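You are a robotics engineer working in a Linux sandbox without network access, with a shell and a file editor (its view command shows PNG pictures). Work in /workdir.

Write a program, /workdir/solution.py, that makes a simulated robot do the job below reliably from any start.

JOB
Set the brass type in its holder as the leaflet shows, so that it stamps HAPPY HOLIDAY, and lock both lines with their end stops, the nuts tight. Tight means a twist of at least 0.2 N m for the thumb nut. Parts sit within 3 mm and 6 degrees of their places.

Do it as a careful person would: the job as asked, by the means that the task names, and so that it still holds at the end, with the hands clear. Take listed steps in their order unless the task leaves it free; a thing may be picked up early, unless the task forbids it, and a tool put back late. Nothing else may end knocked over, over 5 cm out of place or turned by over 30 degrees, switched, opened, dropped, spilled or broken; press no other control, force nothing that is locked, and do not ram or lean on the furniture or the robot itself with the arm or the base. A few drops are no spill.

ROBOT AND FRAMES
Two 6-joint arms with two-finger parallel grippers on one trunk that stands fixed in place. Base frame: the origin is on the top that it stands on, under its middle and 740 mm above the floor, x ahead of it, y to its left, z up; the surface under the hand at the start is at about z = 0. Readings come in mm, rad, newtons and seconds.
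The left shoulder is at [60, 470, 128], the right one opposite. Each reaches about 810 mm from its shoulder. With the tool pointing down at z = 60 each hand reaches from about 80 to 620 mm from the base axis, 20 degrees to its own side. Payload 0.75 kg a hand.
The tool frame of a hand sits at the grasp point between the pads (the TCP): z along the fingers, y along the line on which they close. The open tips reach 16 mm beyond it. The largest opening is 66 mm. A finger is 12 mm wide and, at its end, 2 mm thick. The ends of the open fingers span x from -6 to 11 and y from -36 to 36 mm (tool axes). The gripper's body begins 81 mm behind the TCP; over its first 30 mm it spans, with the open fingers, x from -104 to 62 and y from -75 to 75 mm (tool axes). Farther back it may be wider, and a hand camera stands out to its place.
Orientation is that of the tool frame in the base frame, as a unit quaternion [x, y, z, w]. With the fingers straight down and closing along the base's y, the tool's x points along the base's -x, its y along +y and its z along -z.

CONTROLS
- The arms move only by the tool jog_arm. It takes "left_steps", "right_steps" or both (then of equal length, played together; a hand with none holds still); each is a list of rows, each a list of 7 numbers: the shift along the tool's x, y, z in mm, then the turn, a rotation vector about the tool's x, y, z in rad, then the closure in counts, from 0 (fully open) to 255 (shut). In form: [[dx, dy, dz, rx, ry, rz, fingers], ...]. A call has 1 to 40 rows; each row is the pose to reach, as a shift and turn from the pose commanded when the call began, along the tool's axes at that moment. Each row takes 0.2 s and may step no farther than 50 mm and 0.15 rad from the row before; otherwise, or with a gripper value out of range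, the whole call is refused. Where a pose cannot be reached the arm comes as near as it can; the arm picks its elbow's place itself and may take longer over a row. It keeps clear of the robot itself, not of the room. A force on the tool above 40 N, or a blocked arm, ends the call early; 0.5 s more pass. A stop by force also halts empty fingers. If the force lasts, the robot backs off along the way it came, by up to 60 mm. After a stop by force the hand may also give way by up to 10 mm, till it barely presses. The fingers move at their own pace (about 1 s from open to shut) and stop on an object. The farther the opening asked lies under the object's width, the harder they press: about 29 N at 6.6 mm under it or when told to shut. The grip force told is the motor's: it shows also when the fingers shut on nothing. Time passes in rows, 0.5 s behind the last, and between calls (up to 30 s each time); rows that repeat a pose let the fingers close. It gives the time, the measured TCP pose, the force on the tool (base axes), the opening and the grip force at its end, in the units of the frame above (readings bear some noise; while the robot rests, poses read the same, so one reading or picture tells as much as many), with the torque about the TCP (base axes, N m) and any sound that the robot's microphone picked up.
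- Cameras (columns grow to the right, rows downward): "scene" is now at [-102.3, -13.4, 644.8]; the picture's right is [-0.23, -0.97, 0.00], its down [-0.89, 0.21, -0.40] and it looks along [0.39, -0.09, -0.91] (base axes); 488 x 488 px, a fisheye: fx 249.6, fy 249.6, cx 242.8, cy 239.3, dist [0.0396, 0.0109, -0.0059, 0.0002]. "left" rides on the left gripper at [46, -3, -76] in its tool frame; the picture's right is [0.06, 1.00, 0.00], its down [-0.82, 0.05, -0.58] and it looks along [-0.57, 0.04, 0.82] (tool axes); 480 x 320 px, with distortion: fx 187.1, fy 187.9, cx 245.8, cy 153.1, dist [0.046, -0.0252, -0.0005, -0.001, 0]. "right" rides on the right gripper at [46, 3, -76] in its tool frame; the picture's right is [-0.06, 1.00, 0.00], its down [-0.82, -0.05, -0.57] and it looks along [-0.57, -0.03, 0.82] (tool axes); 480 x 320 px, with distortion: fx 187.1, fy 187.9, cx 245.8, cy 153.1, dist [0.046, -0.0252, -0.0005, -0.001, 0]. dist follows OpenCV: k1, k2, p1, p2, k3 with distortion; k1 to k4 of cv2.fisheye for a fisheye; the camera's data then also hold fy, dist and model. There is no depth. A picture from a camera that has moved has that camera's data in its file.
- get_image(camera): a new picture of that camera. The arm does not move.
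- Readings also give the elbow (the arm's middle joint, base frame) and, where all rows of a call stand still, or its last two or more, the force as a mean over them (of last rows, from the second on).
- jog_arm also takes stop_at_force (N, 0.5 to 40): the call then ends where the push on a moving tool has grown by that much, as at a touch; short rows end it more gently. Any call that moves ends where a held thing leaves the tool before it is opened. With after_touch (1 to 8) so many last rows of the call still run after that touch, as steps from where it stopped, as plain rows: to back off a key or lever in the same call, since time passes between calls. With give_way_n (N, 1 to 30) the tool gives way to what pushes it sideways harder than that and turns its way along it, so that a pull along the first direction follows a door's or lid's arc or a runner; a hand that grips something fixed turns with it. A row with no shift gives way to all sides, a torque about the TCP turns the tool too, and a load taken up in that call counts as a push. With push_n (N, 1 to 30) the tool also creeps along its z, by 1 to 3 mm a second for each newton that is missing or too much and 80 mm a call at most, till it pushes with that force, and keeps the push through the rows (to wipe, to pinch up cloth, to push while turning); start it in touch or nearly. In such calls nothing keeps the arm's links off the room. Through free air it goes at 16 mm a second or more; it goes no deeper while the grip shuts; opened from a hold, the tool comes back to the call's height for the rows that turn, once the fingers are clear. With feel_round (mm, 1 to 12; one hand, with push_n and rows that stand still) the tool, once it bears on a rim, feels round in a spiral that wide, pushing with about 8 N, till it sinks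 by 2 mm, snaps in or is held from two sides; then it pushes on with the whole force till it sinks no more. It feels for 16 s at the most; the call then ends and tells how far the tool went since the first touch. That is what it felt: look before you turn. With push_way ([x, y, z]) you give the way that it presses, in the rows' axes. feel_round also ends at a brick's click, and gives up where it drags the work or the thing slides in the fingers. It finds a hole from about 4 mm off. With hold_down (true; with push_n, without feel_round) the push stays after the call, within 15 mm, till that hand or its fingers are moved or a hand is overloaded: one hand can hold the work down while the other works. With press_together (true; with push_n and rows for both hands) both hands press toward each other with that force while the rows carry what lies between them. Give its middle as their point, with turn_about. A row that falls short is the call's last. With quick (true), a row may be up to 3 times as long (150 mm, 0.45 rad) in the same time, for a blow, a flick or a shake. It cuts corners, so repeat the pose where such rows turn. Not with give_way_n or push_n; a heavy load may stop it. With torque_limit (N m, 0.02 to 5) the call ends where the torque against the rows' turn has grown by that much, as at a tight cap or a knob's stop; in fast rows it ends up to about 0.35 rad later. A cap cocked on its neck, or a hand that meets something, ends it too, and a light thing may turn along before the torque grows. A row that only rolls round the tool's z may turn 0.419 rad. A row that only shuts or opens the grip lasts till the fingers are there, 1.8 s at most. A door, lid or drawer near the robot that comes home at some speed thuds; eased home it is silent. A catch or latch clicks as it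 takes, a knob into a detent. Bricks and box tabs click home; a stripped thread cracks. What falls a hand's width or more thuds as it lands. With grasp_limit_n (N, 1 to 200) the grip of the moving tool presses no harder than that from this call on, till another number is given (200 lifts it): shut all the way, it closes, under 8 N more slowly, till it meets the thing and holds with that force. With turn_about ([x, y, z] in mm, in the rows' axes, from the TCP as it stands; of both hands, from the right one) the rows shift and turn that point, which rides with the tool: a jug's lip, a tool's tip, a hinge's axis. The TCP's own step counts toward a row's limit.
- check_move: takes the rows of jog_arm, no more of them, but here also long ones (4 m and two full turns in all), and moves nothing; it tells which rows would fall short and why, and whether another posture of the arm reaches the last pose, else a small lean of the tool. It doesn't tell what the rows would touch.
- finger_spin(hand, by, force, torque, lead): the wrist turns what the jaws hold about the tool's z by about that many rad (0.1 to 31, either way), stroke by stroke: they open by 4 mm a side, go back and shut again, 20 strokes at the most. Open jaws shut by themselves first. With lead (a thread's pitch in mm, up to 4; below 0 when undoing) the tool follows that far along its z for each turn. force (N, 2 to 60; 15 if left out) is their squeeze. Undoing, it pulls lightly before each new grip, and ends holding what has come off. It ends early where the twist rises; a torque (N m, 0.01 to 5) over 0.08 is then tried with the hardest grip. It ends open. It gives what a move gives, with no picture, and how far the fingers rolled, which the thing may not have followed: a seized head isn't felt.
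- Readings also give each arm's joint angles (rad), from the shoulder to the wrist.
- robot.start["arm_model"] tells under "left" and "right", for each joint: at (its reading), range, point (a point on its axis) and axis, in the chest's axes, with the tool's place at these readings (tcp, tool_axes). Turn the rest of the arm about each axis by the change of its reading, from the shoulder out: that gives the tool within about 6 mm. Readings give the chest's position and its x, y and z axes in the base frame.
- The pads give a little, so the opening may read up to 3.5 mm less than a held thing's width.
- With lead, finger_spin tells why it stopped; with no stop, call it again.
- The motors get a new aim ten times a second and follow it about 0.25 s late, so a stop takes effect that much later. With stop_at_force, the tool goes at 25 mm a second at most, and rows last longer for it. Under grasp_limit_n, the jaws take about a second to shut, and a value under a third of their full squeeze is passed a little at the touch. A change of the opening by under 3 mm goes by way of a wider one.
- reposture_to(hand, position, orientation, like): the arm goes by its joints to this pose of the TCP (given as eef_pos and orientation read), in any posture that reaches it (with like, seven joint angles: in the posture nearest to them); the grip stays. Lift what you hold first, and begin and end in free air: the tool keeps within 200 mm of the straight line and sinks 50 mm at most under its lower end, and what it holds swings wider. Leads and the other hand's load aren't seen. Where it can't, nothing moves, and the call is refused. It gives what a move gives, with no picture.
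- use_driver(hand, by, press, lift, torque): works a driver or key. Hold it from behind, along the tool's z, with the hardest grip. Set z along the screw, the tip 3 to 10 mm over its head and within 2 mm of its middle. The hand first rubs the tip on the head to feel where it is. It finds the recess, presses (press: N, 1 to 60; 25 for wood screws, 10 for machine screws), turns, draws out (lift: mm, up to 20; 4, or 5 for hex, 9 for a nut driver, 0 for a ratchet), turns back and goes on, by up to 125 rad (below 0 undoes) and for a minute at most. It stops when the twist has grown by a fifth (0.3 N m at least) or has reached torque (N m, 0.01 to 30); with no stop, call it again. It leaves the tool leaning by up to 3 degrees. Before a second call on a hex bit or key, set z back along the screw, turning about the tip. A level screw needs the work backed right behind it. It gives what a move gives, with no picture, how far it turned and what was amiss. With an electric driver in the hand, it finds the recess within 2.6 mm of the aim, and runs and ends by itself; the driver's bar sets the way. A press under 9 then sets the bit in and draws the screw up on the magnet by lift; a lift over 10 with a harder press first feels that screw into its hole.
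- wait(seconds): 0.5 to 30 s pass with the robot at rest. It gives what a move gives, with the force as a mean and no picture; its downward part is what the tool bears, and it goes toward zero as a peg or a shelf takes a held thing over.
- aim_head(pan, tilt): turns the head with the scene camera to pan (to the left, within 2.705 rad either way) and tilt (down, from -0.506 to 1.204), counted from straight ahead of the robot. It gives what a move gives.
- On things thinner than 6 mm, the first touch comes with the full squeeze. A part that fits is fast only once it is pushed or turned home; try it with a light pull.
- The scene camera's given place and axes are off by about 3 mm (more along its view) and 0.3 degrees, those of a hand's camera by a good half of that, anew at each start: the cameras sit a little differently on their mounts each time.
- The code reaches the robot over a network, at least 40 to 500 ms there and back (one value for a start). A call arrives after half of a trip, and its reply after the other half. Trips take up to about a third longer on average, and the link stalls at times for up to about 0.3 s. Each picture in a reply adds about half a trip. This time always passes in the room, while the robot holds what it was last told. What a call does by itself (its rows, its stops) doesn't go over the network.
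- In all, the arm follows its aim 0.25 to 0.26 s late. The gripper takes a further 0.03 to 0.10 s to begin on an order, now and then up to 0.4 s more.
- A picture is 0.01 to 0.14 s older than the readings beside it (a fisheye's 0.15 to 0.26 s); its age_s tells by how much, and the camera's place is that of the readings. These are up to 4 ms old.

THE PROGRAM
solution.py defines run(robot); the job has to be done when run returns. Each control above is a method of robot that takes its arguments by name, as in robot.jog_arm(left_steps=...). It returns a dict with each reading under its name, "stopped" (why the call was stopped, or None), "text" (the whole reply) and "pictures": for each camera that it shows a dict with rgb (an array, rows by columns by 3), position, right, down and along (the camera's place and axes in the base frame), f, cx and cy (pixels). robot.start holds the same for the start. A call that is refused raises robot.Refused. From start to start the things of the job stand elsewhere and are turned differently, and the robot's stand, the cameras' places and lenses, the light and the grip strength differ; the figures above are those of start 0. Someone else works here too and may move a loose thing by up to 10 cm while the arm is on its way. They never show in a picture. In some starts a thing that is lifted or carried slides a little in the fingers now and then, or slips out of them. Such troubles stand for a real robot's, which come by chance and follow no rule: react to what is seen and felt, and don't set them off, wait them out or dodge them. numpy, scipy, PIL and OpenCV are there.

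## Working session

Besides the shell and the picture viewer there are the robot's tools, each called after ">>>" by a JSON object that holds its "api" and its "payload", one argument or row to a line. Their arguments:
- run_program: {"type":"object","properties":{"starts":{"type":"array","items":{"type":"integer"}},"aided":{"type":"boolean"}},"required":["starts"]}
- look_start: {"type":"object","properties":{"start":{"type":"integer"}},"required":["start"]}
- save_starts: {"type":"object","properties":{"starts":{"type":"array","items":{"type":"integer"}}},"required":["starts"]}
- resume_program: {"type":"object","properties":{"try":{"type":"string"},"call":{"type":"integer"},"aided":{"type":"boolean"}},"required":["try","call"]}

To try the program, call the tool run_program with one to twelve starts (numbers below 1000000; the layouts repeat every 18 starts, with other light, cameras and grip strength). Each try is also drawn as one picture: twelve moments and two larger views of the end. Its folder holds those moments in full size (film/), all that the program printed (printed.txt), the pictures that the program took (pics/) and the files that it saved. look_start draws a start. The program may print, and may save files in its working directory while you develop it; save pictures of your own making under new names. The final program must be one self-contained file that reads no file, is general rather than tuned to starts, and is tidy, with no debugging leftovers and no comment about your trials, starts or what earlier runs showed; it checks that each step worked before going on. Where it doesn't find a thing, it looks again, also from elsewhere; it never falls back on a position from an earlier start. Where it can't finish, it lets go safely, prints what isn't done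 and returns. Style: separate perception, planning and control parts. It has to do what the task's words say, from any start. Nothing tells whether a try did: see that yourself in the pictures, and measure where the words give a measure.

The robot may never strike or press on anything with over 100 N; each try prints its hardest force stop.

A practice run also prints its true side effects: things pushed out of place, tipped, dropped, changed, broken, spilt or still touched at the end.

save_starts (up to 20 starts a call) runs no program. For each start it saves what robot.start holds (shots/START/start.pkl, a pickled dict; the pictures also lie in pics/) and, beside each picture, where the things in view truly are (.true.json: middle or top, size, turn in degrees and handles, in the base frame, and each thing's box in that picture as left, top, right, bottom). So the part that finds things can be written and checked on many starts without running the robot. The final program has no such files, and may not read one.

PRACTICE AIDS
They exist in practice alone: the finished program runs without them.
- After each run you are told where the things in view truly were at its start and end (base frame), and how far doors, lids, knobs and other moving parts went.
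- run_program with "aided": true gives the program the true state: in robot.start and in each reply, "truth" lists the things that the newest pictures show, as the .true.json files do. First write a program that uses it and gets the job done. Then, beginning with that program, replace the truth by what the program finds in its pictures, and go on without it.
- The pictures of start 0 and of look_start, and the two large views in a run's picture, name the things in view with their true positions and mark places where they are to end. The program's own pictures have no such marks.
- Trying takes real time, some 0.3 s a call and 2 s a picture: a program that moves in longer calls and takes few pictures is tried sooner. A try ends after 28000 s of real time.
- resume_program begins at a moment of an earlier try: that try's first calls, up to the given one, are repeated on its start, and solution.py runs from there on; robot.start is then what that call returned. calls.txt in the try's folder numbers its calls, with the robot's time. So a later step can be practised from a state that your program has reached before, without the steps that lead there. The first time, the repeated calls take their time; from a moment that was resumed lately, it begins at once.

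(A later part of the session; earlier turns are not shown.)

```bash
cd /workdir; cat src/2_pictures.py
```

```text
# =============================================================================
# Perception: pictures
# =============================================================================

TABLE_COLOUR = np.array([90, 150, 115], np.float32)


def sample(image, pixels):
    """An image's values at any array of (column, row) pairs."""
    count = pixels[..., 0].size
    padded = np.zeros((count + -count % 256, 2), np.float32)
    padded[:count] = pixels.reshape(-1, 2)
    values = cv2.remap(image, padded.reshape(-1, 256, 2), None, cv2.INTER_LINEAR,
                       borderMode=cv2.BORDER_REPLICATE)
    return values.reshape(-1, *image.shape[2:])[:count].reshape(pixels.shape[:-1] + image.shape[2:])


def disc(diameter):
    return cv2.getStructuringElement(cv2.MORPH_ELLIPSE, (diameter, diameter))


def opened(mask, diameter):
    return cv2.morphologyEx(mask.astype(np.uint8), cv2.MORPH_OPEN, disc(diameter)) > 0


def closed(mask, diameter):
    return cv2.morphologyEx(mask.astype(np.uint8), cv2.MORPH_CLOSE, disc(diameter)) > 0


def grown(mask, diameter):
    return cv2.dilate(mask.astype(np.uint8), disc(diameter)) > 0


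def regions(mask):
    """The (column, row) pairs of each connected region, the largest first."""
    count, labels = cv2.connectedComponents(mask.astype(np.uint8))
    found = [np.argwhere(labels == label)[:, ::-1] for label in range(1, count)]
    return sorted(found, key=len, reverse=True)


def grid(half_x, half_y, step):
    """Points in a frame's x-y plane, in rows along x."""
    x, y = (np.arange(-round(half / step), round(half / step) + 1) * step
            for half in (half_x, half_y))
    return np.stack([*np.meshgrid(x, y), np.zeros((len(y), len(x)))], -1)


def rectangles(points, mask):
    """The pose and size of the rectangle round each region of a grid, its longer side along x."""
    for cells in regions(mask):
        region = points[cells[:, 1], cells[:, 0]]
        corners = cv2.boxPoints(cv2.minAreaRect(np.float32(region[:, :2])))
        short, long = sorted(np.diff(corners[:3], axis=0), key=np.linalg.norm)
        size = np.linalg.norm([long, short], axis=1) + apart(points[0, 0], points[0, 1])
        yield level(*corners.mean(0), region[0, 2], np.arctan2(long[1], long[0])), size


class Picture:
    """A picture with its camera's lens and pose."""

    def __init__(self, data):
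        self.pose = picture_pose(data)
        self.focal = np.array([data["f"], data.get("fy", data["f"])])
        self.centre = np.array([data["cx"], data["cy"]])
        self.lens = np.array(data["dist"], float)
        self.fisheye = data["model"] == "fisheye"
        self.rgb = np.asarray(data["rgb"], np.float32) + 4
        red, green, blue = np.moveaxis(self.rgb, -1, 0)
        self.channel = {"light": 0.35 * red + 0.6 * green + 0.05 * blue, "yellow": red - blue,
                        "colour": np.minimum(np.log(green / red), 0.4)}

    def project(self, points):
        x, y, z = np.moveaxis(carry(inverse(self.pose), points), -1, 0)
        if self.fisheye:
            radius = np.hypot(x, y) + 1e-9
            angle = np.arctan2(radius, z)
            scale = angle * np.polyval([*self.lens[3::-1], 1], angle ** 2) / radius
            return np.stack([x * scale, y * scale], -1) * self.focal + self.centre
        z = np.maximum(z, 0.55 * np.hypot(x, y) + 1e-9)
        x, y = x / z, y / z
        k1, k2, p1, p2, k3 = self.lens
        r2 = x * x + y * y
        scale = 1 + r2 * (k1 + r2 * (k2 + r2 * k3))
        return np.stack([x * scale + 2 * p1 * x * y + p2 * (r2 + 2 * x * x),
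                         y * scale + 2 * p2 * x * y + p1 * (r2 + 2 * y * y)],
                        -1) * self.focal + self.centre

    def read(self, image, points):
        return sample(image, self.project(points))


class HandPicture(Picture):
    """A hand camera's picture. Its pose is put right by the Atlas."""

    def __init__(self, data, side, chain, opening):
        super().__init__(data)
        self.side, self.opening, self.mount = side, opening, chain.mount
        self.joints = chain.joints(self.pose @ inverse(chain.mount))

    def range_to(self, point):
        return np.linalg.norm(point - self.pose[:3, 3])

    def shows(self, points):
        """Whether all these points lie in the picture and clear of the fingers."""
        pixels = self.project(points)
        eye = self.mount[:3, 3]
        rays = carry(inverse(self.pose), points) @ self.mount[:3, :3].T
        past_the_tips = -rays[:, 0] < 0.41 * rays[:, 2]
        to_fingers_back = np.minimum(1, (eye[0] + 8) / np.maximum(-rays[:, 0], 1))
        between = np.abs(eye[1] + rays[:, 1] * to_fingers_back) < self.opening / 2
        return bool(np.all(past_the_tips | between) and np.all(pixels > 1)
                    and np.all(pixels < np.array(self.rgb.shape[1::-1]) - 2))

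    def on_plane(self, pixels, height):
        """Where the rays of some pixels meet a level plane; rays that run flat are left out."""
        matrix = np.vstack([np.c_[np.diag(self.focal), self.centre], [0, 0, 1]])
        flat = cv2.undistortPoints(pixels.astype(float)[:, None], matrix, self.lens)[:, 0]
        rays = np.c_[flat, np.ones(len(flat))] @ self.pose[:3, :3].T
        rays = rays[rays[:, 2] < -0.45 * np.linalg.norm(rays, axis=1)]
        return self.pose[:3, 3] + rays * (height - self.pose[2, 3]) / rays[:, 2:]


# =============================================================================
# Perception: flat patterns (glyphs, the holder's words, the holes of stops and nuts)
# =============================================================================

Match = namedtuple("Match", "kind pose score")


class Pattern:
    """A drawing in a frame's x-y plane, compared with pictures within a window.

    The window lies on the drawing's ground, which is `relief` lower.
    """

    STEP = 0.1

    def __init__(self, kind, window, channel="light", ground=0.0, relief=0.0):
        self.kind, self.window, self.channel, self.relief = kind, window, channel, relief
        self.middle = np.round(np.add(window, 5) / self.STEP).astype(int)
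        self.image = np.full(2 * self.middle[::-1] + 1, ground, np.float32)
        self.blurred = {}

    def _cells(self, points):
        return np.round((np.array(points, float) / self.STEP + self.middle) * 16).astype(np.int32)

    def stroke(self, lines, width, value=1.0):
        cv2.polylines(self.image, [self._cells(line) for line in lines], False, value,
                      round(width / self.STEP), shift=4)
        return self

    def fill(self, outline, value=1.0):
        cv2.fillPoly(self.image, [self._cells(outline)], value, shift=4)
        return self

    def values(self, points, blur):
        blur = round(blur, 1)
        if blur not in self.blurred:
            self.blurred[blur] = cv2.GaussianBlur(self.image, (0, 0), blur / self.STEP)
        return sample(self.blurred[blur], points[..., :2] / self.STEP + self.middle)

    def outline(self, pose):
        return box_corners(pose, (2 * self.window[0], 2 * self.window[1], 0))

    def _blur(self, picture, pose):
        pixels = 0.7 if self.channel in ("light", "unlike") else 1.3
        return max(0.3, pixels * picture.range_to(pose[:3, 3]) / picture.focal[0])

    def _window(self, picture, pose, margin=0.0):
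        """Points of the drawing's plane through which the camera sees the window."""
        x, y, z = carry(inverse(pose), picture.pose[:3, 3])
        parallax = np.array([x, y, 0]) * self.relief / max(z, 0.7 * np.hypot(x, y))
        return grid(*np.add(self.window, margin), 0.5) + parallax

    def search(self, picture, pose, reach):
        """The best match among shifts of up to `reach` in the pattern's own plane."""
        drawn = self.values(self._window(picture, pose), self._blur(picture, pose))
        points = self._window(picture, pose, reach)
        seen = picture.read(picture.channel[self.channel], carry(pose, points))
        scores = cv2.matchTemplate(seen, drawn, cv2.TM_CCOEFF_NORMED)
        best = np.unravel_index(scores.argmax(), scores.shape)
        y, x = (np.array(best) - (np.array(scores.shape) - 1) / 2) * 0.5
        return Match(self.kind, pose @ frame((x, y, 0)), scores.max())

    def fit(self, picture, pose, free=(0, 1, 2, 5)):
        """Refines a pose. `free` picks from the shifts along and turns about its own axes."""
        local = self._window(picture, pose).reshape(-1, 3)
        drawn = self.values(local, self._blur(picture, pose)).astype(float)
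        lighting = np.linalg.qr(np.c_[np.ones(len(local)), local[:, :2], drawn])[0]
        shading, figure = lighting[:, :3], lighting[:, 3]
        image = picture.channel[self.channel]
        layers = np.dstack([image, *np.gradient(image)[::-1]])
        free = list(free)
        for _ in range(15):
            pixels = picture.project(carry(pose, local))
            seen = sample(layers, pixels).astype(float)
            by_shift = np.stack([np.sum((picture.project(carry(pose, local + 0.1 * axis)) - pixels)
                                        * seen[:, 1:], 1) / 0.1 for axis in np.eye(3)], 1)
            columns = np.c_[seen[:, 0], np.c_[by_shift, np.cross(local, by_shift)][:, free]]
            columns -= shading @ (shading.T @ columns)
            gain = figure @ columns
            score = gain[0] / (np.linalg.norm(columns[:, 0]) + 1e-9) * np.sign(figure @ drawn)
            if score < 0.2:
                break
            slopes = columns[:, 1:] - np.outer(columns[:, 0], gain[1:] / gain[0])
            step = np.zeros(6)
            step[free] = np.linalg.lstsq(slopes, gain[0] * figure - columns[:, 0], rcond=1e-6)[0]
            step /= max(1, np.linalg.norm(step[:3]) / 5, np.linalg.norm(step[3:]) / 0.15)
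            pose = pose @ frame(step[:3], turn_matrix(step[3:]))
            if np.linalg.norm(step[:3]) < 0.02 and np.linalg.norm(step[3:]) < 0.002:
                break
        return Match(self.kind, pose, score)


def arc(x, y, radius_x, radius_y, first=0, last=360):
    angles = np.radians(np.linspace(first, last, 33))
    return list(zip(x + radius_x * np.cos(angles), y + radius_y * np.sin(angles)))


def ring(radius):
    return np.c_[arc(0, 0, radius, radius), np.zeros(33)]


# The strokes of each sign as it reads, in a square from -1 to 1.
STROKES = {
    "<": [[(1, .65), (-1, -.1), (1, -.85)]],
    "A": [[(-1, -1), (0, 1), (1, -1)], [(-.7, -.4), (.7, -.4)]],
    "D": [[(-1, -1), (-1, 1), *arc(-.34, 0, 1.34, 1, 90, -90), (-1, -1)]],
    "E": [[(1, 1), (-1, 1), (-1, -1), (1, -1)], [(-1, 0), (.6, 0)]],
    "F": [[(1, 1), (-1, 1), (-1, -1)], [(-1, 0), (.7, 0)]],
    "H": [[(-1, -1), (-1, 1)], [(1, -1), (1, 1)], [(-1, 0), (1, 0)]],
    "I": [[(0, -1), (0, 1)], [(-1, 1), (1, 1)], [(-1, -1), (1, -1)]],
    "L": [[(-1, 1), (-1, -1), (1, -1)]],
    "N": [[(-1, -1), (-1, 1), (1, -1), (1, 1)]],
    "O": [arc(0, 0, 1, 1)],
    "P": [[(-1, -1), (-1, 1), *arc(0, .42, 1, .58, 90, -90), (-1, -.16)]],
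    "R": [[(-1, -1), (-1, 1), *arc(0, .48, .9, .52, 90, -90), (-1, -.04)], [(0, -.04), (1, -1)]],
    "S": [arc(0, .52, .9, .48, 40, 270) + arc(0, -.48, 1, .52, 90, -145)],
    "T": [[(-1, 1), (1, 1)], [(0, 1), (0, -1)]],
    "Y": [[(-1, 1), (0, -.1), (1, 1)], [(0, -.1), (0, -1)]],
}
GLYPH_HALF_WIDTH = {"A": 6.0, "D": 5.78, "E": 4.5, "H": 5.76, "I": 2.14, "L": 4.3, "N": 6.5,
                    "O": 6.23, "P": 4.73, "Y": 5.48}
STAR = [(0, 8.5), (2, 2), (6.2, 0), (2, -2), (0, -8.5), (-2, -2), (-6.2, 0), (-2, 2)]

# The words on the holder's middle rail: each sign with the x of its left and right side.
RAIL_WORDS = (
    (("E", -111.35, -107.9), ("N", -106.05, -102.55), ("D", -100.35, -96.65)),
    (("<", -90.85, -87.45), ("<", -86.3, -82.85), ("<", -81.75, -78.3)),
    (("F", -72.65, -69.3), ("I", -67.55, -67.55), ("R", -65.5, -61.85), ("S", -60.0, -56.6),
     ("T", -55.2, -51.4)),
    (("L", -47.7, -44.8), ("E", -43.2, -39.8), ("T", -38.5, -34.7), ("T", -33.8, -29.9),
     ("E", -28.5, -25.1), ("R", -23.2, -19.5)),
)


def glyph_pattern(kind):
    pattern = Pattern(kind, (TYPE_WIDTH[kind] / 2 - 1.5, 9.5), relief=GLYPH_RELIEF)
    if kind == "*":
        return pattern.fill(STAR)
    mirrored = (-GLYPH_HALF_WIDTH[kind], 7.22)
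    return pattern.stroke([np.multiply(line, mirrored) for line in STROKES[kind]], 2.8)


def word_pattern(word):
    """A word's pattern, and its place in the holder's frame."""
    first, last = word[0][1], word[-1][2]
    middle = (first + last) / 2
    pattern = Pattern("holder", ((last - first) / 2 + 2, 5.0), ground=1.0)
    for sign, left, right in word:
        scale, shift = ((right - left) / 2, 2.35), ((left + right) / 2 - middle, 0)
        pattern.stroke([np.multiply(line, scale) + shift for line in STROKES[sign]], 0.7, 0.0)
    return pattern, np.array([middle, 0, RAIL_TOP])


GLYPHS = {kind: glyph_pattern(kind) for kind in TYPE_WIDTH}
WORDS = [word_pattern(word) for word in RAIL_WORDS]
NUTS = [Pattern("nut", (15.0, 15.0), channel).fill(arc(0, 0, 12.7, 12.7)).fill(arc(0, 0, 3, 3), 0.3)
        for channel in ("yellow", "light")]
STOPS = [Pattern("stop", (38.0, 13.5), channel, ground=1.0).fill(
    [(-35, -10.5), (35, -10.5), (35, 10.5), (-35, 10.5)], 0.0) for channel in ("colour", "light")]
HOLES = {kind: Pattern(kind, (6.0, 6.0), "unlike").fill(arc(0, 0, radius, radius))
         for kind, radius in (("stop", 3.7), ("nut", 3.2))}


class GlyphReader:
    """Finds the standing pieces of type in a hand camera's picture."""

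    STEP, RADIUS, PLAY = 0.9, 15, 4

    def __init__(self):
        points = grid(*[self.RADIUS * self.STEP] * 2, self.STEP)
        self.inside = np.linalg.norm(points, axis=-1) <= self.RADIUS * self.STEP
        self.labels, drawings, windows = [], [], []
        for kind, pattern in GLYPHS.items():
            for yaw in np.radians(np.arange(0, 180 if kind in SAME_WHEN_TURNED else 360, 10)):
                local = points[self.inside] @ rot("z", yaw)
                window = np.all(np.abs(local[:, :2]) < np.add(pattern.window, 0.8), 1)
                drawn = pattern.values(local, 0.8)
                drawn = (drawn - drawn[window].mean()) * window
                self.labels.append((kind, yaw))
                drawings.append(drawn / np.linalg.norm(drawn))
                windows.append(window)
        self.drawings, self.windows = np.float32(drawings).T, np.float32(windows).T

    def read(self, picture, height=26.0):
        found = []
        for spot in self._bright_spots(picture, height):
            fits = [GLYPHS[guess.kind].fit(picture, guess.pose)
                    for guess in self._guesses(picture, spot)]
            best = max(fits, key=lambda match: match.score, default=None)
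            if (best and best.score > 0.87 and abs(best.pose[2, 3] - height) < 35
                    and picture.shows(GLYPHS[best.kind].outline(best.pose))
                    and all(apart(best.pose[:3, 3], other.pose[:3, 3]) > 8 for other in found)):
                found.append(best)
        return found

    @staticmethod
    def _bright_spots(picture, height):
        light = picture.channel["light"]
        ground = cv2.morphologyEx(light, cv2.MORPH_OPEN, disc(13))
        red, green, blue = np.moveaxis(picture.rgb, -1, 0)
        bright = ((light > 1.7 * ground) & (light > 0.85 * np.percentile(light, 80))
                  & (red > 0.85 * green) & (green > 1.08 * blue))
        for pixels in regions(grown(bright, 3)):
            points = picture.on_plane(pixels, height)
            if len(points) > 25:
                middle, size, _ = cv2.minAreaRect(np.float32(points[:, :2]))
                spot = np.array([*middle, height])
                if 10 < max(size) < 38 and picture.range_to(spot) < 250:
                    yield spot

    def _guesses(self, picture, spot):
        """The few kinds that fit best near a spot, each with its rough pose."""
        points = spot + grid(*[(self.RADIUS + self.PLAY) * self.STEP] * 2, self.STEP)
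        patch = picture.read(picture.channel["light"], points)
        shifted = np.lib.stride_tricks.sliding_window_view(patch - patch.mean(), self.inside.shape)
        seen = shifted[:, :, self.inside].reshape(-1, self.inside.sum())
        spread = seen ** 2 @ self.windows - (seen @ self.windows) ** 2 / self.windows.sum(0)
        scores = seen @ self.drawings / np.sqrt(np.maximum(spread, 1))
        shifts = grid(*[self.PLAY * self.STEP] * 2, self.STEP).reshape(-1, 3)
        guesses = {}
        for label in np.argsort(-scores.max(0))[:12]:
            kind, yaw = self.labels[label]
            score = scores[:, label].max()
            if kind not in guesses and score > max(0.45, scores.max() - 0.15):
                pose = level(*(spot + shifts[scores[:, label].argmax()]), yaw)
                guesses[kind] = Match(kind, pose, score)
        return list(guesses.values())[:3]


def find_stop(picture, pose, reach, on_steel=False):
    """A stop that lies within `reach` of a pose, or None."""
    pattern = STOPS[on_steel]
    turned = [pattern.search(picture, pose @ level(0, 0, 0, yaw), reach)
              for yaw in np.radians((-14, -7, 0, 7, 14))]
    match = pattern.fit(picture, max(turned, key=lambda match: match.score).pose, free=(0, 1, 5))
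    good = match.score > (0.52 if on_steel else 0.78)
    return match if good and picture.shows(box_corners(match.pose, (74, 25, 0))) else None


def find_nut(picture, pose, reach):
    """A nut that lies within `reach` of a pose, or None."""
    for pattern in NUTS:
        match = pattern.fit(picture, pattern.search(picture, pose, reach).pose, free=(0, 1))
        red, _, blue = picture.read(picture.rgb, carry(match.pose, ring(8))).T
        brass_or_glare = np.all((red > 1.5 * blue) | (red > 0.85 * picture.rgb.max()))
        if (match.score > 0.85 and brass_or_glare and picture.shows(pattern.outline(match.pose))
                and find_mark(picture, "nut", match.pose) is not None):
            return match
    return None


def find_mark(picture, kind, pose, free=(0, 1)):
    """How a part's glyph or hole lies from where a pose has it, or None if it is not near."""
    if kind in HOLES:
        face = np.median(picture.read(picture.rgb, carry(pose, ring(7))), 0)
        picture.channel["unlike"] = np.minimum(
            np.linalg.norm(np.log(picture.rgb / face), axis=-1), 0.6)
    pattern, least = (HOLES[kind], 0.6) if kind in HOLES else (GLYPHS[kind], 0.82)
    match = pattern.fit(picture, pattern.search(picture, pose, 5).pose, free)
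    return inverse(pose) @ match.pose if match.score > least else None


def find_words(picture, holder, reach):
    """The holder's words that a picture shows, as (place in the holder's frame, match)."""
    found = []
    for pattern, place in WORDS:
        pose = holder @ frame(place)
        if picture.range_to(pose[:3, 3]) < 190 and picture.shows(pattern.outline(pose)):
            match = pattern.fit(picture, pattern.search(picture, pose, reach).pose, free=(0, 1))
            if match.score > 0.7 and picture.shows(pattern.outline(match.pose)):
                found.append((place, match))
    shifts = np.array([match.pose[:3, 3] - carry(holder, place) for place, match in found])
    agreeing = [word for word, shift in zip(found, shifts)
                if np.sum(np.linalg.norm(shifts - shift, axis=1) < 2.0) > 1]
    return found if reach < 4 else agreeing


# =============================================================================
# Perception: parts that have fallen over
# =============================================================================

def stuff(picture, kind, point, known):
    """How surely each pixel shows a stop's dark steel, or a block's brass, from -1 to 1.

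    The fingers and the known parts count neither way.
    """
    red, green, blue = np.moveaxis(np.log(picture.rgb), -1, 0)
    yellow = (red + green) / 2 - blue
    if kind == "stop":
        dark = np.median(picture.read(green, point + ring(50))) - green
        grey = np.minimum(0.25 - np.abs(yellow), 0.17 - np.abs(green - red))
        likeness = np.maximum(np.minimum(grey, dark - 0.3), dark - 0.9)
    else:
        likeness = np.maximum(yellow - 0.7, np.minimum(yellow - 0.35, 3 * (green - red + 0.1)))
    likeness = np.clip(np.float32(8 * likeness), -1, 1)
    hand, tool = hand_outline(picture.opening)[:, :3], picture.pose @ inverse(picture.mount)
    solids = [carry(tool, hand[(hand[:, 2] > -50) & (sign * hand[:, 1] > 0)]) for sign in (-1, 1)]
    solids += [box_corners(raised(part.pose, 1.5), np.add(part.size, 3))
               for part in known if apart(part.state, point) < 130]
    for corners in solids:
        cv2.fillConvexPoly(likeness, cv2.convexHull(np.int32(picture.project(corners).round())), 0)
    return likeness


def find_outlines(picture, kind, point, known):
    """The rectangles round unknown stops or blocks near a point, the nearest first."""
    points = point + grid(70, 70, 0.5)
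    mask = opened(closed(picture.read(stuff(picture, kind, point, known), points) > 0, 5), 13)
    least, most = (45, 95) if kind == "stop" else (14, 45)
    return sorted(((pose, size) for pose, size in rectangles(points, mask)
                   if least < size[0] < most and picture.shows(pose[None, :3, 3])),
                  key=lambda outline: apart(outline[0][:3, 3], point))


def fit_box(pictures, kind, outline, floor, known):
    """The pose and size of the box on a floor that best covers a thing in all pictures."""
    pose, size = outline
    row_sums = [np.cumsum(stuff(picture, kind, pose[:3, 3], known), 1) for picture in pictures]
    shares = np.linspace(0.02, 0.98, 25)[:, None, None]

    def box(values):
        x, y, height, turn, length, width = values
        return level(x, y, floor + height, turn / size[0]), np.array([length, width, height])

    def uncovered(values):
        total = 0.0
        for picture, sums in zip(pictures, row_sums):
            hull = cv2.convexHull(np.float32(picture.project(box_corners(*box(values)))))[:, 0]
            edges = np.roll(hull, -1, 0) - hull
            total -= sample(sums, hull + shares * edges - (0.5, 0)).mean(0) @ edges[:, 1]
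        return total

    guesses = np.array([[*pose[:2, 3], 16, (yaw_of(pose) + turn) * size[0], *size]
                        for turn in (0, -0.4, 0.4)])
    fits = [minimize(uncovered, guess, method="Nelder-Mead", options={
        "initial_simplex": guess + 4 * np.eye(7, 6), "xatol": 0.1, "fatol": 1})
        for guess in guesses]
    return box(min(fits, key=lambda fit: fit.fun).x)


def glyph_likeness(pictures, pose, size):
    """How dark and patchy a box's side toward its x is, in the picture that faces it best."""
    side = pose @ frame((size[0] / 2, 0, -size[2] / 2), rot("y", np.pi / 2))

    def facing(picture):
        return carry(inverse(side), picture.pose[:3, 3])[2] / picture.range_to(side[:3, 3])

    picture = max(pictures, key=facing)
    light = np.log(picture.channel["light"])
    points = carry(side, grid(max(size[2] / 2 - 2.5, 1), max(size[1] / 2 - 2.5, 1), 0.5))
    dark, bright = np.percentile(picture.read(light, points), (15, 85))
    around = np.median(picture.read(light, side[:3, 3] + ring(35)))
    return around - dark + (bright - dark) / 2 if facing(picture) > 0.35 else 1.3


def find_fallen(pictures, kind, outline, floor, known):
    """A fallen part's pose and size.

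    A block's x points to its glyph. If none shows on a high block, which is then upside down or
    a nut on its rim, x points across it.
    """
    pose, size = fit_box(pictures, kind, outline, floor, known)
    sizes = size, size[[1, 0, 2]]
    turned = [(pose @ level(0, 0, 0, turn * np.pi / 2), sizes[turn % 2]) for turn in range(4)]
    if kind == "stop":
        return max(turned, key=lambda box: box[1][0])
    likeness = [glyph_likeness(pictures, *box) * (box[1][0] > 17) for box in turned]
    if max(likeness) > 1.45 or size[2] < 19:
        return turned[np.argmax(likeness)]
    return min(turned, key=lambda box: box[1][0])
```

```bash
cd /workdir; cat src/5_plan.py; cat dev.py hooks.py x_drop.py plan.json
```

```text
# =============================================================================
# Planning: what is in the way
# =============================================================================

FINGERS_TO_BASE = 100.0  # the least that the robot keeps between them and their arm's axis


class Room:
    """All that the hand must keep clear of, as upright boxes with rounded corners."""

    def __init__(self, atlas, without=None):
        self.atlas = atlas
        holder, table = atlas.holder.pose, atlas.table
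        solids = [(frame(), (5000, 5000), 0),
                  (holder @ frame((PLATE_MIDDLE, 0, PLATE_TOP)), PLATE_SIZE, 0.5),
                  (holder @ frame((15 - (RAIL_LENGTH + 15) / 2, 0, RAIL_TOP)),
                   (RAIL_LENGTH + 15, 90), 0)]
        solids += [(holder @ frame((STUD_X, y, STUD_TOP)), (0, 0), 3) for _, y in LINES]
        solids += [(holder @ frame((x, y, RAIL_TOP)), (0, 0), 8)
                   for x in BOLT_X for y in (-BOLT_Y, BOLT_Y)]
        for pose, (length, width) in table.trays:
            solids.append((raised(pose, TRAY_FLOOR), (length, width), 0))
            for sign in (-1, 1):
                solids += [(pose @ frame((sign * (length / 2 - 3), 0, TRAY_RIM)), (0, width), 6),
                           (pose @ frame((0, sign * (width / 2 - 3), TRAY_RIM)), (length, 0), 6)]
        if atlas.leaflet is not None:
            slope = LEAFLET_HEIGHT / np.cos(LEAFLET_LEAN)
            face = atlas.leaflet @ frame(rotation=rot("y", LEAFLET_LEAN - np.pi / 2))
            solids.append((face @ frame((slope / 2, 0, 8)), (slope + 10, LEAFLET_WIDTH), 15))
            wall = atlas.leaflet[0, 3] + LEAFLET_TO_WALL
            solids.append((frame((wall + 500, 0, 1000)), (1000, 5000), 0))
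        solids += [(raised(pose, BYSTANDER_HEIGHT), size, 5) for pose, size in table.bystanders]
        solids += [(frame((x, y, top)), (0, 0), radius) for x, y, top, radius in ROBOT_BODY]
        for part in atlas.known():
            if part is not without:
                round_part = part.kind == "nut"
                solids.append((part.pose, (0, 0) if round_part else part.size[:2], 13 * round_part))
        solids += [(hint.pose, hint.size[:2], 4) for hint in atlas.unexplained()]
        self.poses = np.array([inverse(pose)[:3] for pose, _, _ in solids])
        self.half = np.array([size for _, size, _ in solids], float)[:, :, None] / 2
        self.radius = np.array([radius for _, _, radius in solids], float)[:, None]

    def admits(self, side, tool, opening, margin=0.0):
        """Whether an arm can take a pose with ease, and with room for its hand and forearm.

        A margin below zero is for going on with a plan that has shifted a little.
        """
        chain = self.atlas.chains[side]
        joints = chain.joints(tool)
        if not chain.at_ease(joints - self.atlas.offsets(side), lenient=margin < 0):
            return False
        outline = hand_outline(opening)
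        hand = carry(tool, outline[:, :3])
        if apart(hand[outline[:, 2] > -50].T, chain.shoulder).min() < FINGERS_TO_BASE:
            return False
        forearm = np.linspace(*chain.links(joints)[1][2:4], 8)
        points = np.vstack([hand, forearm])
        local = self.poses[:, :, :3] @ points.T + self.poses[:, :, 3:]
        beside = np.linalg.norm(np.maximum(np.abs(local[:, :2]) - self.half, 0), axis=1)
        clearance = np.maximum(beside - self.radius, local[:, 2]).min(0)
        return bool(np.all(clearance > np.r_[outline[:, 3], [40] * len(forearm)] + margin))


# =============================================================================
# Planning: routes, views, grasps and moves
# =============================================================================

TRAVEL_HEIGHT, WIDE_OPEN, CLEAR_OF_NUT = 85.0, 66.0, 37.0

Slot = namedtuple("Slot", "kind place")
Way = namedtuple("Way", "turn tilt shift")
Grasp = namedtuple("Grasp", "hold width gap way cost rough")
Move = namedtuple("Move", "side part start grasp goal final")


def job_slots():
    """Every part's place in the holder's frame, in the leaflet's order."""
    slots = []
    for text, y in LINES:
        widths = np.array([TYPE_WIDTH[sign] for sign in text])
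        slots += [Slot(sign, frame((x, y, PLATE_TOP + SIZE[sign][2])))
                  for sign, x in zip(text, widths / 2 - widths.cumsum())]
    for kind, under in (("stop", 0), ("nut", SIZE["stop"][2])):
        slots += [Slot(kind, frame((STUD_X, y, PLATE_TOP + under + SIZE[kind][2])))
                  for _, y in LINES]
    return slots


def pointing_down(yaw, tilt=0.0):
    return rot("z", yaw) @ rot("y", np.pi + tilt)


def drawn_up(tool, height):
    """A hand goes straight up, but backs off along its own axis beside an arm's base."""
    if is_beside_base(tool[:3, 3]):
        return tool @ frame((0, 0, height / tool[2, 2]))
    return raised(tool, height)


def aloft(tool):
    return drawn_up(tool, max(0.0, TRAVEL_HEIGHT - tool[2, 3]))


def straight(start, goal, step):
    """Poses along a line, after the start and up to the goal."""
    shift, turn = goal[:3, 3] - start[:3, 3], turn_vector(goal[:3, :3] @ start[:3, :3].T)
    count = int(max(np.linalg.norm(shift) / step, np.linalg.norm(turn) / 0.1)) + 1
    return [frame(start[:3, 3] + share * shift, turn_matrix(share * turn) @ start[:3, :3])
            for share in np.arange(1, count + 1) / count]


def tool_pose(part_pose, grasp):
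    return part_pose @ inverse(grasp.hold)


def squeezed(hold, planned):
    """A part's pose in the tool once the fingers have centred and squared it."""
    turn = turn_vector(hold[:3, :3] @ planned[:3, :3].T)
    return frame((hold[0, 3], planned[1, 3], hold[2, 3]), rot("y", turn[1]) @ planned[:3, :3])


def make_grasp(part, turn, tilt, depth, gap, shift=(0.0, 0.0), cost=0.0):
    """A pinch at some depth under a part's top, shifted from its middle; angles in degrees.

    It is rough if it does not tell well how the part will lie between the fingers.
    """
    pinch = PINCH * (part.kind != "nut", 1, 1)
    tool = frame((*shift, -depth), pointing_down(*np.radians([turn, tilt]))) @ frame(-pinch)
    width = part.size[0] if part.kind == "nut" else np.abs(tool[:2, 1]) @ part.size[:2]
    rough = part.posture == "lying" or (part.kind != "nut" and turn % 90 != 0)
    cost += abs(tilt) / 12 + 0.1 * (7 - gap) ** 2
    return Grasp(inverse(tool), width, gap, Way(turn, tilt, shift), cost, rough)


def grasps(part):
    """The ways to take a part from above, the best first."""
    turns = {"nut": range(0, 360, 30), "stop": (0, 180)}.get(part.kind, (0, 90, 180, 270))
    deepest = min(8.5, part.size[2] - 6)
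    found = []
    for turn, tilt, shallower, gap, off_middle in itertools.product(
            turns, (0, -12, 12, -24, 24, -36, 36), (0, 1.5, 3), (7, 4, 2.5),
            (0, -22, 22) if part.kind == "stop" else (0,)):
        off_neighbour = min(0, part.size[0] / 2 - 8.5) * (turn % 180 == 0)
        found.append(make_grasp(part, turn, tilt, deepest - shallower, gap,
                                (off_middle + off_neighbour, 0), shallower + abs(off_middle) / 10))
    return sorted(found, key=lambda grasp: grasp.cost)


def reaching_grasps(part):
    """The ways to take a part beside an arm's base, leaning toward that: squarely, else not."""
    outward = from_arm_base(part.state)[1] - part.state[3]
    turn, deepest = np.degrees(outward), min(8.5, part.size[2] - 6)
    ways = [(90 * round(turn / 90), tilt, 0) for tilt in (24, 36)]
    ways += [(turn, tilt, short) for tilt in (36, 24, 12) for short in (0, 4, 8)]
    return [make_grasp(part, turn, tilt, deepest - shallower, gap,
                       tuple(rot("z", outward)[:2, 0] * short))
            for turn, tilt, short in ways for shallower in (0, 1.5, 3) for gap in (7, 4)]


def tipping_grasps(part):
    """The ways to take a lying block whose x points to its glyph, leaning so as to turn it up."""
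    depth = part.size[2] - np.clip(part.size[2] / 2, 9.3, 10.5)
    return [make_grasp(part, turn, tilt, depth, gap) for gap in (7, 4)
            for turn, tilt in ((0, 36), (180, -42), (0, 28), (180, -34))]


class Planner:
    """Chooses where the hands go, given all that the Atlas knows."""

    def __init__(self, atlas):
        self.atlas, self.chains = atlas, atlas.chains

    def parking(self, side):
        """A pose high up at the arm's own side, out of the other arm's way and of the view."""
        shoulder = self.chains[side].shoulder
        yaw = np.sign(shoulder[1]) * 1.1
        return frame((*(shoulder + rot("z", yaw) @ (210, 0, 0))[:2], 250), pointing_down(yaw))

    def drawn_in(self, side, tool, radius, height):
        """A pose brought nearer to the shoulder and higher, but not turned."""
        shoulder = self.chains[side].shoulder
        out = (tool[:3, 3] - shoulder)[:2]
        out *= min(1, radius / np.linalg.norm(out))
        return frame((*(shoulder[:2] + out), max(height, tool[2, 3])), tool[:3, :3])

    def _swing(self, side, start, goal):
        """Poses for which the joints turn evenly and the height changes evenly."""
        chain = self.chains[side]
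        first, last = chain.joints(start), chain.joints(goal)
        turn = np.abs(last - first)
        count = int(max(np.linalg.norm(goal[:3, 3] - start[:3, 3]) / 28,
                        turn[0] / 0.06, (turn[0] + turn[3] + turn[5]) / 0.12, turn[4] / 0.1) + 0.99)
        path = []
        for share in np.arange(1, count + 1) / max(count, 1):
            path.append(chain.pose(first + share * (last - first)))
            path[-1][2, 3] = start[2, 3] + share * (goal[2, 3] - start[2, 3])
        return path

    def routes(self, side, start, goal, opening, margins=(20, 0, -3)):
        """Paths that lead up, across and down from one pose to another, the roomiest first."""
        room, up, over = Room(self.atlas), aloft(start), aloft(goal)
        detours, offered = ((700, 0), (480, 115), (400, 140), (320, 170), (250, 220)), set()
        for margin, detour in itertools.product(margins, detours):
            stations = [up, *(self.drawn_in(side, end, *detour) for end in (up, over)), over]
            across = sum((self._swing(side, *leg) for leg in itertools.pairwise(stations)), [])
            away = [min(apart(pose[:3, 3], end[:3, 3]) for end in (up, over)) for pose in across]
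            if detour not in offered and all(
                    room.admits(side, pose, opening, min(margin, 0.12 * distance))
                    for pose, distance in zip(across, away)):
                offered.add(detour)
                yield straight(start, up, 12) + across + straight(over, goal, 12)

    def retreat(self, side, start):
        """Poses that lead up, straight back toward the shoulder, and round to the parking pose."""
        up = aloft(start)
        back = self.drawn_in(side, up, 260, 220)
        return (straight(start, up, 12) + straight(up, back, 28)
                + self._swing(side, back, self.parking(side)))

    def practice_point(self, side):
        """The middle of a group of things that an arm reaches with ease."""
        points = np.array([hint.state[:3] for hint in self.atlas.hints if hint.kind == "block"])
        near = np.linalg.norm(points[:, None] - points, axis=-1) < 95
        reach = np.linalg.norm((points - self.chains[side].shoulder)[:, :2], axis=1)
        best = np.argmax(near.sum(1) - np.maximum(np.abs(reach - 370) - 70, 0) / 30)
        return points[near[best]].mean(0)

    def strain(self, side, tool):
        """A cost that grows toward full stretch and toward the end of the wrist's roll."""
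        joints = self.chains[side].joints(tool)
        return max(0, 1.4 - joints[2]) + 0.15 * joints[5] ** 2

    def views(self, point, sides=SIDES, earlier=(), yaws=range(0, 360, 30),
              tilts=(0, -15, 15, -30, 30), aim=(0, 0, 68), margin=3.0):
        """Poses that put a point at `aim` in the tool's frame, unlike earlier ones if they can."""
        room, found = Room(self.atlas), []
        for side, yaw, tilt in itertools.product(sides, yaws, tilts):
            tool = frame(point, pointing_down(*np.radians([yaw, tilt]))) @ inverse(frame(aim))
            novelty = min([2.0] + [np.linalg.norm(turn_vector(tool[:3, :3] @ pose[:3, :3].T))
                                   for pose in earlier])
            found.append((self.strain(side, tool) + abs(tilt) / 40 - 1.5 * novelty, side, tool))
        return ((side, tool) for _, side, tool in sorted(found, key=lambda view: view[0])
                if room.admits(side, tool, WIDE_OPEN, margin))

    def on_nut(self, side, slot):
        """The tool's pose on a nut that is right down, with the wrist's roll at its middle."""
        top = (self.atlas.holder.pose @ slot.place)[:3, 3]
        tool = frame(top + (0, 0, FINGERTIP - SIZE["nut"][2] + 2), pointing_down(0))
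        return tool @ level(0, 0, 0, -self.chains[side].joints(tool)[5])

    def stroke(self, side, tool):
        """The least and the greatest roll of the wrist to which a hand can turn where it is."""
        room, rolls = Room(self.atlas), np.linspace(-2.7, 2.7, 55)
        free = [room.admits(side, tool @ level(0, 0, 0, roll), CLEAR_OF_NUT) for roll in rolls]
        runs = [[roll for roll, _ in run] for is_free, run in
                itertools.groupby(zip(rolls, free), key=lambda pair: pair[1]) if is_free]
        longest = max(runs, key=len, default=[0.0])
        return longest[0], longest[-1]

    @staticmethod
    def can_grasp(room, side, pose, grasp, margin=0.0):
        tool = tool_pose(pose, grasp)
        return (room.admits(side, tool, grasp.width + 2 * grasp.gap, margin)
                and room.admits(side, aloft(tool), WIDE_OPEN, margin))

    def _grips(self, room, pose, choice):
        """Each way in which a hand can take a part, with the best depth and gap for it."""
        taken = set()
        for grasp, side in itertools.product(choice, SIDES):
            if (side, grasp.way) not in taken and self.can_grasp(room, side, pose, grasp):
                taken.add((side, grasp.way))
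                yield side, grasp

    def moves(self, parts, slot, to_slot=True):
        """Moves that bring one of these parts to a slot, or else nearer to it; the best first."""
        rooms = {part: Room(self.atlas, part) for part in parts}
        standing = [part for part in parts if part.posture == "standing"]
        lying = [part for part in parts if part not in standing]
        direct = [move for part in standing * to_slot
                  for move in self._direct(rooms[part], part, part.pose, slot)]
        found = itertools.chain(sorted(direct, key=self._cost),
                                *(self._relays(rooms[part], part, slot) for part in standing),
                                *(self._rightings(rooms[part], part) for part in lying
                                  if not is_beside_base(part.state)),
                                *(self._relays(rooms[part], part, slot) for part in lying))
< truncated lines 286-300 >
...or grasp in grasps(part)
                  if grasp.cost < most and self._suits_slot(part.kind, grasp)]
        goal_turns = np.arange(0, 2 * np.pi, np.pi / 3) if part.kind == "nut" else (0,)
        for start_turn in (0, np.pi) if part.kind in SAME_WHEN_TURNED else (0,):
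            start = pose @ level(0, 0, 0, start_turn)
            for side, grasp in self._grips(room, start, choice):
                end = min((goal @ level(0, 0, 0, turn) for turn in goal_turns),
                          key=lambda end: self.strain(side, tool_pose(end, grasp)))
                if self.can_grasp(room, side, end, grasp._replace(gap=3)):
                    yield Move(side, part, start, grasp, end, True)

    @staticmethod
    def _suits_slot(kind, grasp):
        """Type and stops are set held across the channel, leaning away from the bar if at all."""
        tool = inverse(grasp.hold)
        if kind == "nut":
            return grasp.way.tilt == 0
        return abs(tool[1, 1]) > 0.9 and -0.01 < tool[0, 2] < 0.45 and abs(tool[0, 3]) < 15

    def is_free(self, part, spot):
        """Whether a part has room on a spot, as far as other loose things go."""
        return all(apart(spot, other.state) > (part.size[0] + other.size[0]) / 2 + 22
                   for other in self.atlas.parts + self.atlas.unexplained() if other is not part)

    def _spots(self, part, near):
        """Bare places of the table, the nearest to a point first, well spread."""
        chosen = []
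        for spot in sorted(self.atlas.table.bare_spots(58 if part.kind == "stop" else 42),
                           key=lambda spot: apart(spot, near)):
            if all(apart(spot, other) > 50 for other in chosen) and self.is_free(part, spot):
                chosen.append(spot)
                if len(chosen) == 14:
                    break
        return chosen

    def hiding_places(self):
        """Points that cover the table as far as the arms reach."""
        points = (grid(330, 550, 110) + (230, 0, 15)).reshape(-1, 3)
        return [point for point in points
                if TableView.in_reach(point) and not self.atlas.is_printed(frame(point))]

    def _rests(self, room, side, grasp, spots, posed, suits=lambda goal: True):
        """For each spot, the easiest pose in which a hand can put a part there."""
        for spot in spots:
            goals = sorted((level(*spot, 0, yaw) @ posed for yaw in np.radians(range(0, 360, 30))),
                           key=lambda goal: self.strain(side, tool_pose(goal, grasp)))
            yield from itertools.islice((goal for goal in goals if self.can_grasp(
                room, side, goal, grasp) and suits(goal)), 1)

    def aside(self, side, part, grasp, near):
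        """Poses on bare spots in which a held part can be put down as it was."""
        return self._rests(Room(self.atlas), side, grasp, self._spots(part, near),
                           frame((0, 0, part.size[2])))

    def _relays(self, room, part, slot):
        """Moves to a bare spot from which the part can be taken further."""
        def leads_on(most, pose):
            if part.posture == "standing":
                return any(self._direct(room, part, pose, slot, most))
            return any(self._grips(room, pose, tipping_grasps(part)[:2]))

        reaching = is_beside_base(part.state) and part.kind != "stop"
        choice = reaching_grasps(part) if reaching else grasps(part)
        grips = list(itertools.islice(self._grips(room, part.pose, choice), 10))
        spots = self._spots(part, (self.atlas.holder.pose @ slot.place)[:3, 3])
        for most, (side, grasp) in itertools.product((0.5, 3.0), grips):
            goals = self._rests(room, side, grasp, spots, frame((0, 0, part.size[2])),
                                functools.partial(leads_on, most))
            for goal in itertools.islice(goals, 3):
                yield Move(side, part, part.pose, grasp, goal, False)

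    def _rightings(self, room, part):
        """Moves that turn a lying block up, so far that it falls on its foot when let go.

        A stop is only put on a bare spot.
        """
        length, _, height = part.size
        spots = self._spots(part, part.state)
        choice, posed = grasps(part), frame((0, 0, height))
        if part.kind == "block":
            choice = tipping_grasps(part)
            posed = (frame((0, 0, max(1, 9 - length / 2)), rot("y", np.radians(-80)))
                     @ frame((length / 2, 0, height)))
        for side, grasp in self._grips(room, part.pose, choice):
            for goal in itertools.islice(self._rests(room, side, grasp, spots, posed), 3):
                yield Move(side, part, part.pose, grasp, goal, False)
"""Development wrapper: traces to trace.txt, checkpoints for resume_program."""
import sys, os, pickle, time, traceback, json, importlib.util
import numpy as np
np.set_printoptions(suppress=True, linewidth=200, precision=2)
spec = importlib.util.spec_from_file_location('prog', '/workdir/prog.py'); prog = importlib.util.module_from_spec(spec); sys.modules['prog'] = prog; spec.loader.exec_module(prog)
from prog import *
F = None; R = None; T0 = time.time(); CAP = float(open('/workdir/cap.txt').read())
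def T(*a):
    print('[%d %.0fs]' % (R.n, R.t), *a, file=F, flush=True)
class Proxy:
    def __init__(s, robot): s.r = robot; s.n = 0; s.t = 0; s.start = robot.start; s.Refused = robot.Refused; s.truth = None
    def __getattr__(s, name):
        f = getattr(s.r, name)
        def call(**kw):
            if time.time() - T0 > CAP: raise SystemExit('dev time cap')
            s.n += 1
            rep = f(**kw); s.t = rep.get('time_s', s.t); s.last = rep
            if rep.get('truth'): s.truth = rep['truth']
            if rep.get('stopped') or name in ('finger_spin',): T('REPLY', name, rep['stopped'], '|', ' / '.join(l for l in rep['text'].split('\n') if not l.startswith(('left', 'right', 'chest', 'head', 'time'))))
            elif 'sound' in rep.get('text', '') or 'heard' in rep.get('text', ''): T('SOUND', [l for l in rep['text'].split('\n') if 'sound' in l or 'heard' in l])
            return rep
        return call
def wrapm(cls, name, before=None, after=None):
    if not hasattr(cls, name): return
    f = getattr(cls, name)
    def g(*a, **k):
        c = before(*a, **k) if before else None
        r = f(*a, **k)
        if after: after(r, c, *a, **k)
        return r
    setattr(cls, name, g)
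def d(R_): return np.degrees(turn_vector(R_))
def ps(P): return '%s yaw %.0f' % (P[:3, 3].round(1), np.degrees(yaw_of(P)))
def _robots(job, robot):
    job.scout.robot = robot
    for a in job.scout.arms.values(): a.robot = robot
def checkpoint(job, tag):
    saved = job.scout.robot; rd = job.atlas.reader; job.atlas.reader = None; _robots(job, None)
    tb = job.atlas.table
    if not hasattr(tb, 'file'):
        tb.file = os.path.abspath('table_%d.pkl' % R.n); pickle.dump(tb, open(tb.file, 'wb'))
    job.atlas.table = tb.file
    pickle.dump(job, open('ck_%d.pkl' % R.n, 'wb'))
    job.atlas.reader = rd; job.atlas.table = tb; _robots(job, saved)
    T('=== checkpoint', tag)
def restore(path, robot=None):
    job = pickle.load(open(path, 'rb')); job.atlas.reader = GlyphReader(); job.atlas.table = pickle.load(open(job.atlas.table, 'rb'))
    _robots(job, robot)
    return job
def install():
    exec(open('/workdir/hooks.py').read(), globals())
def run(robot):
    global F, R
    F = open('trace.txt', 'w'); R = Proxy(robot); install(); t0 = time.time()
    cfg = json.load(open('/workdir/resume.json')) if os.path.exists('/workdir/resume.json') else {}
    try:
        if robot.start.get('time_s', 0) > 1 and cfg:
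            import shutil; shutil.copy('/workdir/runs/%s/start.pkl' % cfg['try'], 'start.pkl')
            R.n = cfg['call']; job = restore('/workdir/runs/%s/ck_%d.pkl' % (cfg['try'], cfg['call']), R)
            globals().update(job=job, robot=R); exec(cfg.get('code', 'job.work(); job.finish()'), globals())
        else:
            pickle.dump(robot.start, open('start.pkl', 'wb')); prog.run(R)
    except BaseException:
        T(traceback.format_exc()); print(traceback.format_exc().strip().split(chr(10))[-1][:200])
    print('calls', R.n, 'sim %.0f' % R.t, 'real %.0f' % (time.time() - t0))
def _adv(job, index):
    checkpoint(job, '%d %s' % (index, job.slots[index].kind))
wrapm(Job, 'advance', before=_adv)
wrapm(Job, 'start_afresh', before=lambda job: checkpoint(job, 'afresh'))
wrapm(Job, 'finish', before=lambda job: checkpoint(job, 'finish'))
def _held(ok, c, s, m, **k):
    if ok: T('  held opening', s.arm.opening, 'hold-plan', s.load.grasp.hold[:3, 3] - m.grasp.hold[:3, 3], d(s.load.grasp.hold[:3, :3] @ m.grasp.hold[:3, :3].T))
    else: T('  REPLAN')
wrapm(Setter, 'pick', before=lambda s, m, **k: T('pick', m.side, m.part.kind, m.part.posture, ps(m.start), 'way %.0f %.0f %.0f' % (m.grasp.way.turn, m.grasp.way.tilt, np.hypot(*m.grasp.way.shift)), 'gap', m.grasp.gap, 'cost %.1f' % m.grasp.cost, 'final' if m.final else 'relay ' + ps(m.goal)), after=_held)
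wrapm(Setter, 'put_aside', before=lambda s: T('ASIDE'))
wrapm(Setter, 'insert', after=lambda r, c, *a: T('  inserted', r))
wrapm(Setter, 'tighten', after=lambda r, c, *a: T('  tight', r)); Setter.tighten = staticmethod(Setter.tighten)
wrapm(Scout, 'examine', after=lambda r, c, s, h: T('EXAMINE', h.state))
wrapm(Scout, 'view_table', after=lambda r, c, s: T('TABLE parts', ''.join(p.kind[0] for p in s.atlas.parts), 'unexplained', [(h.kind, h.state[:2].round()) for h in s.atlas.unexplained()] if s.atlas.parts else len(s.atlas.hints)))
wrapm(Job, 'prepare', after=lambda r, c, s: T('SURVEY parts', ''.join(sorted(p.kind[0] for p in s.atlas.parts)), 'unexplained', [(h.kind, h.state[:2].round()) for h in s.atlas.unexplained()]))
wrapm(Arm, 'settle', before=lambda a, goal, point=PINCH, tolerance=.35: (R.n, a.miss(goal, point)),
      after=lambda r, c, a, goal, point=PINCH, tolerance=.35: T('  settle', c[1], '->', a.miss(goal, point), d(goal[:3, :3] @ a.pose[:3, :3].T), 'n', R.n - c[0]))
wrapm(Arm, 'go', after=lambda r, c, a, goal, *x, **k: T('  go z %.1f miss(holder axes)' % goal[2, 3], a.miss(goal) @ a.atlas.holder.pose[:3, :3], d(goal[:3, :3] @ a.pose[:3, :3].T), 'F', R.last.get(a.side + '_contact_force'), 'op', a.opening) if goal[2, 3] < 84 else None)
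wrapm(Arm, 'roll', after=lambda r, c, a, angle, *x, **k: T('  roll %.2f' % angle, r if r is None else '%.2f' % r, 'q6 %.2f' % a.joints[5], carry(inverse(a.atlas.holder.pose), carry(a.pose, (0, 0, 12))), 'op', a.opening))
def _pic(p, c, a):
    T('  picture', a.side, ps(a.pose))
    pickle.dump((p.side, p.opening, p.pose, p.joints, a.pose), open('pic_%d.pkl' % R.n, 'wb'))
wrapm(Arm, 'picture', after=_pic)
wrapm(Atlas, 'absorb', after=lambda r, c, A, p, **k: T('  seen', ''.join(q.kind if len(q.kind) == 1 else '(%s)' % q.kind for q in r), 'parts', len(A.parts), 'unexpl', len(A.unexplained()), 'words', A.words_seen(p.side), 'off', np.degrees(A.offsets(p.side)), A.errors[p.side][6:9], 'holder', A.holder.state[:2], '%.2f' % np.degrees(A.holder.state[3])))
_fit = Pattern.fit
def _pfit(s, *a, **k):
    m = _fit(s, *a, **k); Pattern.last = m.score; return m
Pattern.fit = _pfit
wrapm(prog, 'find_mark', after=lambda m, c, pic, kind, *a: T('  mark', kind, '%.2f' % Pattern.last, None if m is None else (m[:2, 3], '%.1f' % np.degrees(yaw_of(m)))))
wrapm(prog, 'find_stop', after=lambda m, c, pic, pose, reach, on_steel=False: on_steel and T('  mark stop-set', '%.2f' % Pattern.last, None if m is None else ((inverse(pose) @ m.pose)[:2, 3], '%.1f' % np.degrees(yaw_of(inverse(pose) @ m.pose)))))
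wrapm(prog, 'find_outlines', after=lambda r, c, pic, kind, *a: T('  blocks', [(kind, ps(p), s.round()) for p, s in r]))
def _fallen(r, c, *a):
    pose, size = r
    T('  FALLEN', len(a[0]), ps(pose), size.round(1), np.round([glyph_likeness(a[0], pose @ level(0, 0, 0, q * np.pi / 2), size[[1, 0, 2]] if q % 2 else size) for q in range(4)], 2))
    pickle.dump(([(np.uint8(p.rgb - 4), {k: v for k, v in vars(p).items() if k not in ('rgb', 'channel')}) for p in a[0]], a[1:]), open('fallen_%d.pkl' % R.n, 'wb'))
wrapm(prog, 'find_fallen', after=_fallen)
_mi = Mishap.__init__
def _mishap(s, *a):
    _mi(s, *a); T('MISHAP', *a)
Mishap.__init__ = _mishap
START = int(os.getcwd().split('start')[-1])
_plan = json.load(open('/workdir/plan.json')).get(str(START))
if _plan: wrapm(Job, 'work', before=lambda job: exec(_plan, globals(), dict(job=job)))
exec(open('/workdir/x_drop.py').read(), globals())
wrapm(Arm, 'can_follow', after=lambda r, c, a, *p: None if r else T('  CANNOT', a.side, ps(p[-1][-1]), R.last['text'].split('(', 1)[-1][:60]))
wrapm(Scout, 'view_table', after=lambda r, c, s: R.truth and T('TRUTH', [(t['name'].split()[-1], t['centre'], t.get('tilt'), t.get('yaw')) for t in (R.truth if isinstance(R.truth, list) else R.truth['things']) if t.get('tilt')]))
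_att = Job.attempt
def _attempt(step, *a):
    def traced():
        try: step(*a)
        except Mishap: raise
        except Exception: T('MISHAP CRASH', traceback.format_exc()); raise
    return _att(traced)
Job.attempt = staticmethod(_attempt)
# dev experiment: drop parts on purpose, then let the job recover them
def drop_test(job, seed):
    rng=np.random.default_rng(seed); A=job.atlas; P=job.planner
    full=job_slots(); widths=np.array([TYPE_WIDTH[k] for k in 'OLID'])
    job.slots=[Slot(k,frame((x,-25.,PLATE_TOP+23))) for k,x in zip('OLID',widths/2-widths.cumsum())]+[full[15],full[17]]
    job.tries=[0]*6
    for slot,where in zip(job.slots,rng.permutation(['table','table','tray','holder']).tolist()+['table','table']):
        parts=[p for p in A.parts if p.kind==slot.kind]
        if not parts: continue
        try:
            m=job.choose(P.moves(parts,slot))
            if not m or not job.setter.pick(m,must_see=True): continue
            arm=job.setter.arm
            for k in range(200):
                if where=='table': sp=A.table.bare_spots(30); s=sp[rng.integers(len(sp))]
                elif where=='tray': s=carry(A.table.trays[rng.integers(len(A.table.trays))][0],(*rng.uniform(-50,50,2),0))[:2]
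                else: s=carry(A.holder.pose,(rng.uniform(-170,10),rng.uniform(-45,45),0))[:2]
                a=rng.uniform(0,6.3); tool=frame((*s,85),pointing_down(rng.uniform(0,6.3),rng.uniform(-.25,.25))); end=frame((40*np.cos(a),40*np.sin(a),0))@tool
                R_=Room(A)
                if R_.admits(m.side,tool,66,5) and R_.admits(m.side,end,66,5) and apart(s,(0,0))>170 and apart(np.abs(s),(60,470))>230 and job.scout.try_travel(m.side,tool): break
            T('DROP',slot.kind,where,s); arm.closure=0; arm.go(end,20); job.setter.load=None
        except Mishap: job.free_hands()
    job.recover(job.start_afresh)
{"0": "drop_test(job,0)", "3": "drop_test(job,3)", "4": "drop_test(job,4)", "6": "drop_test(job,6)", "7": "drop_test(job,7)", "8": "drop_test(job,8)", "9": "drop_test(job,9)", "10": "drop_test(job,10)", "11": "drop_test(job,11)", "13": "drop_test(job,13)"}
```

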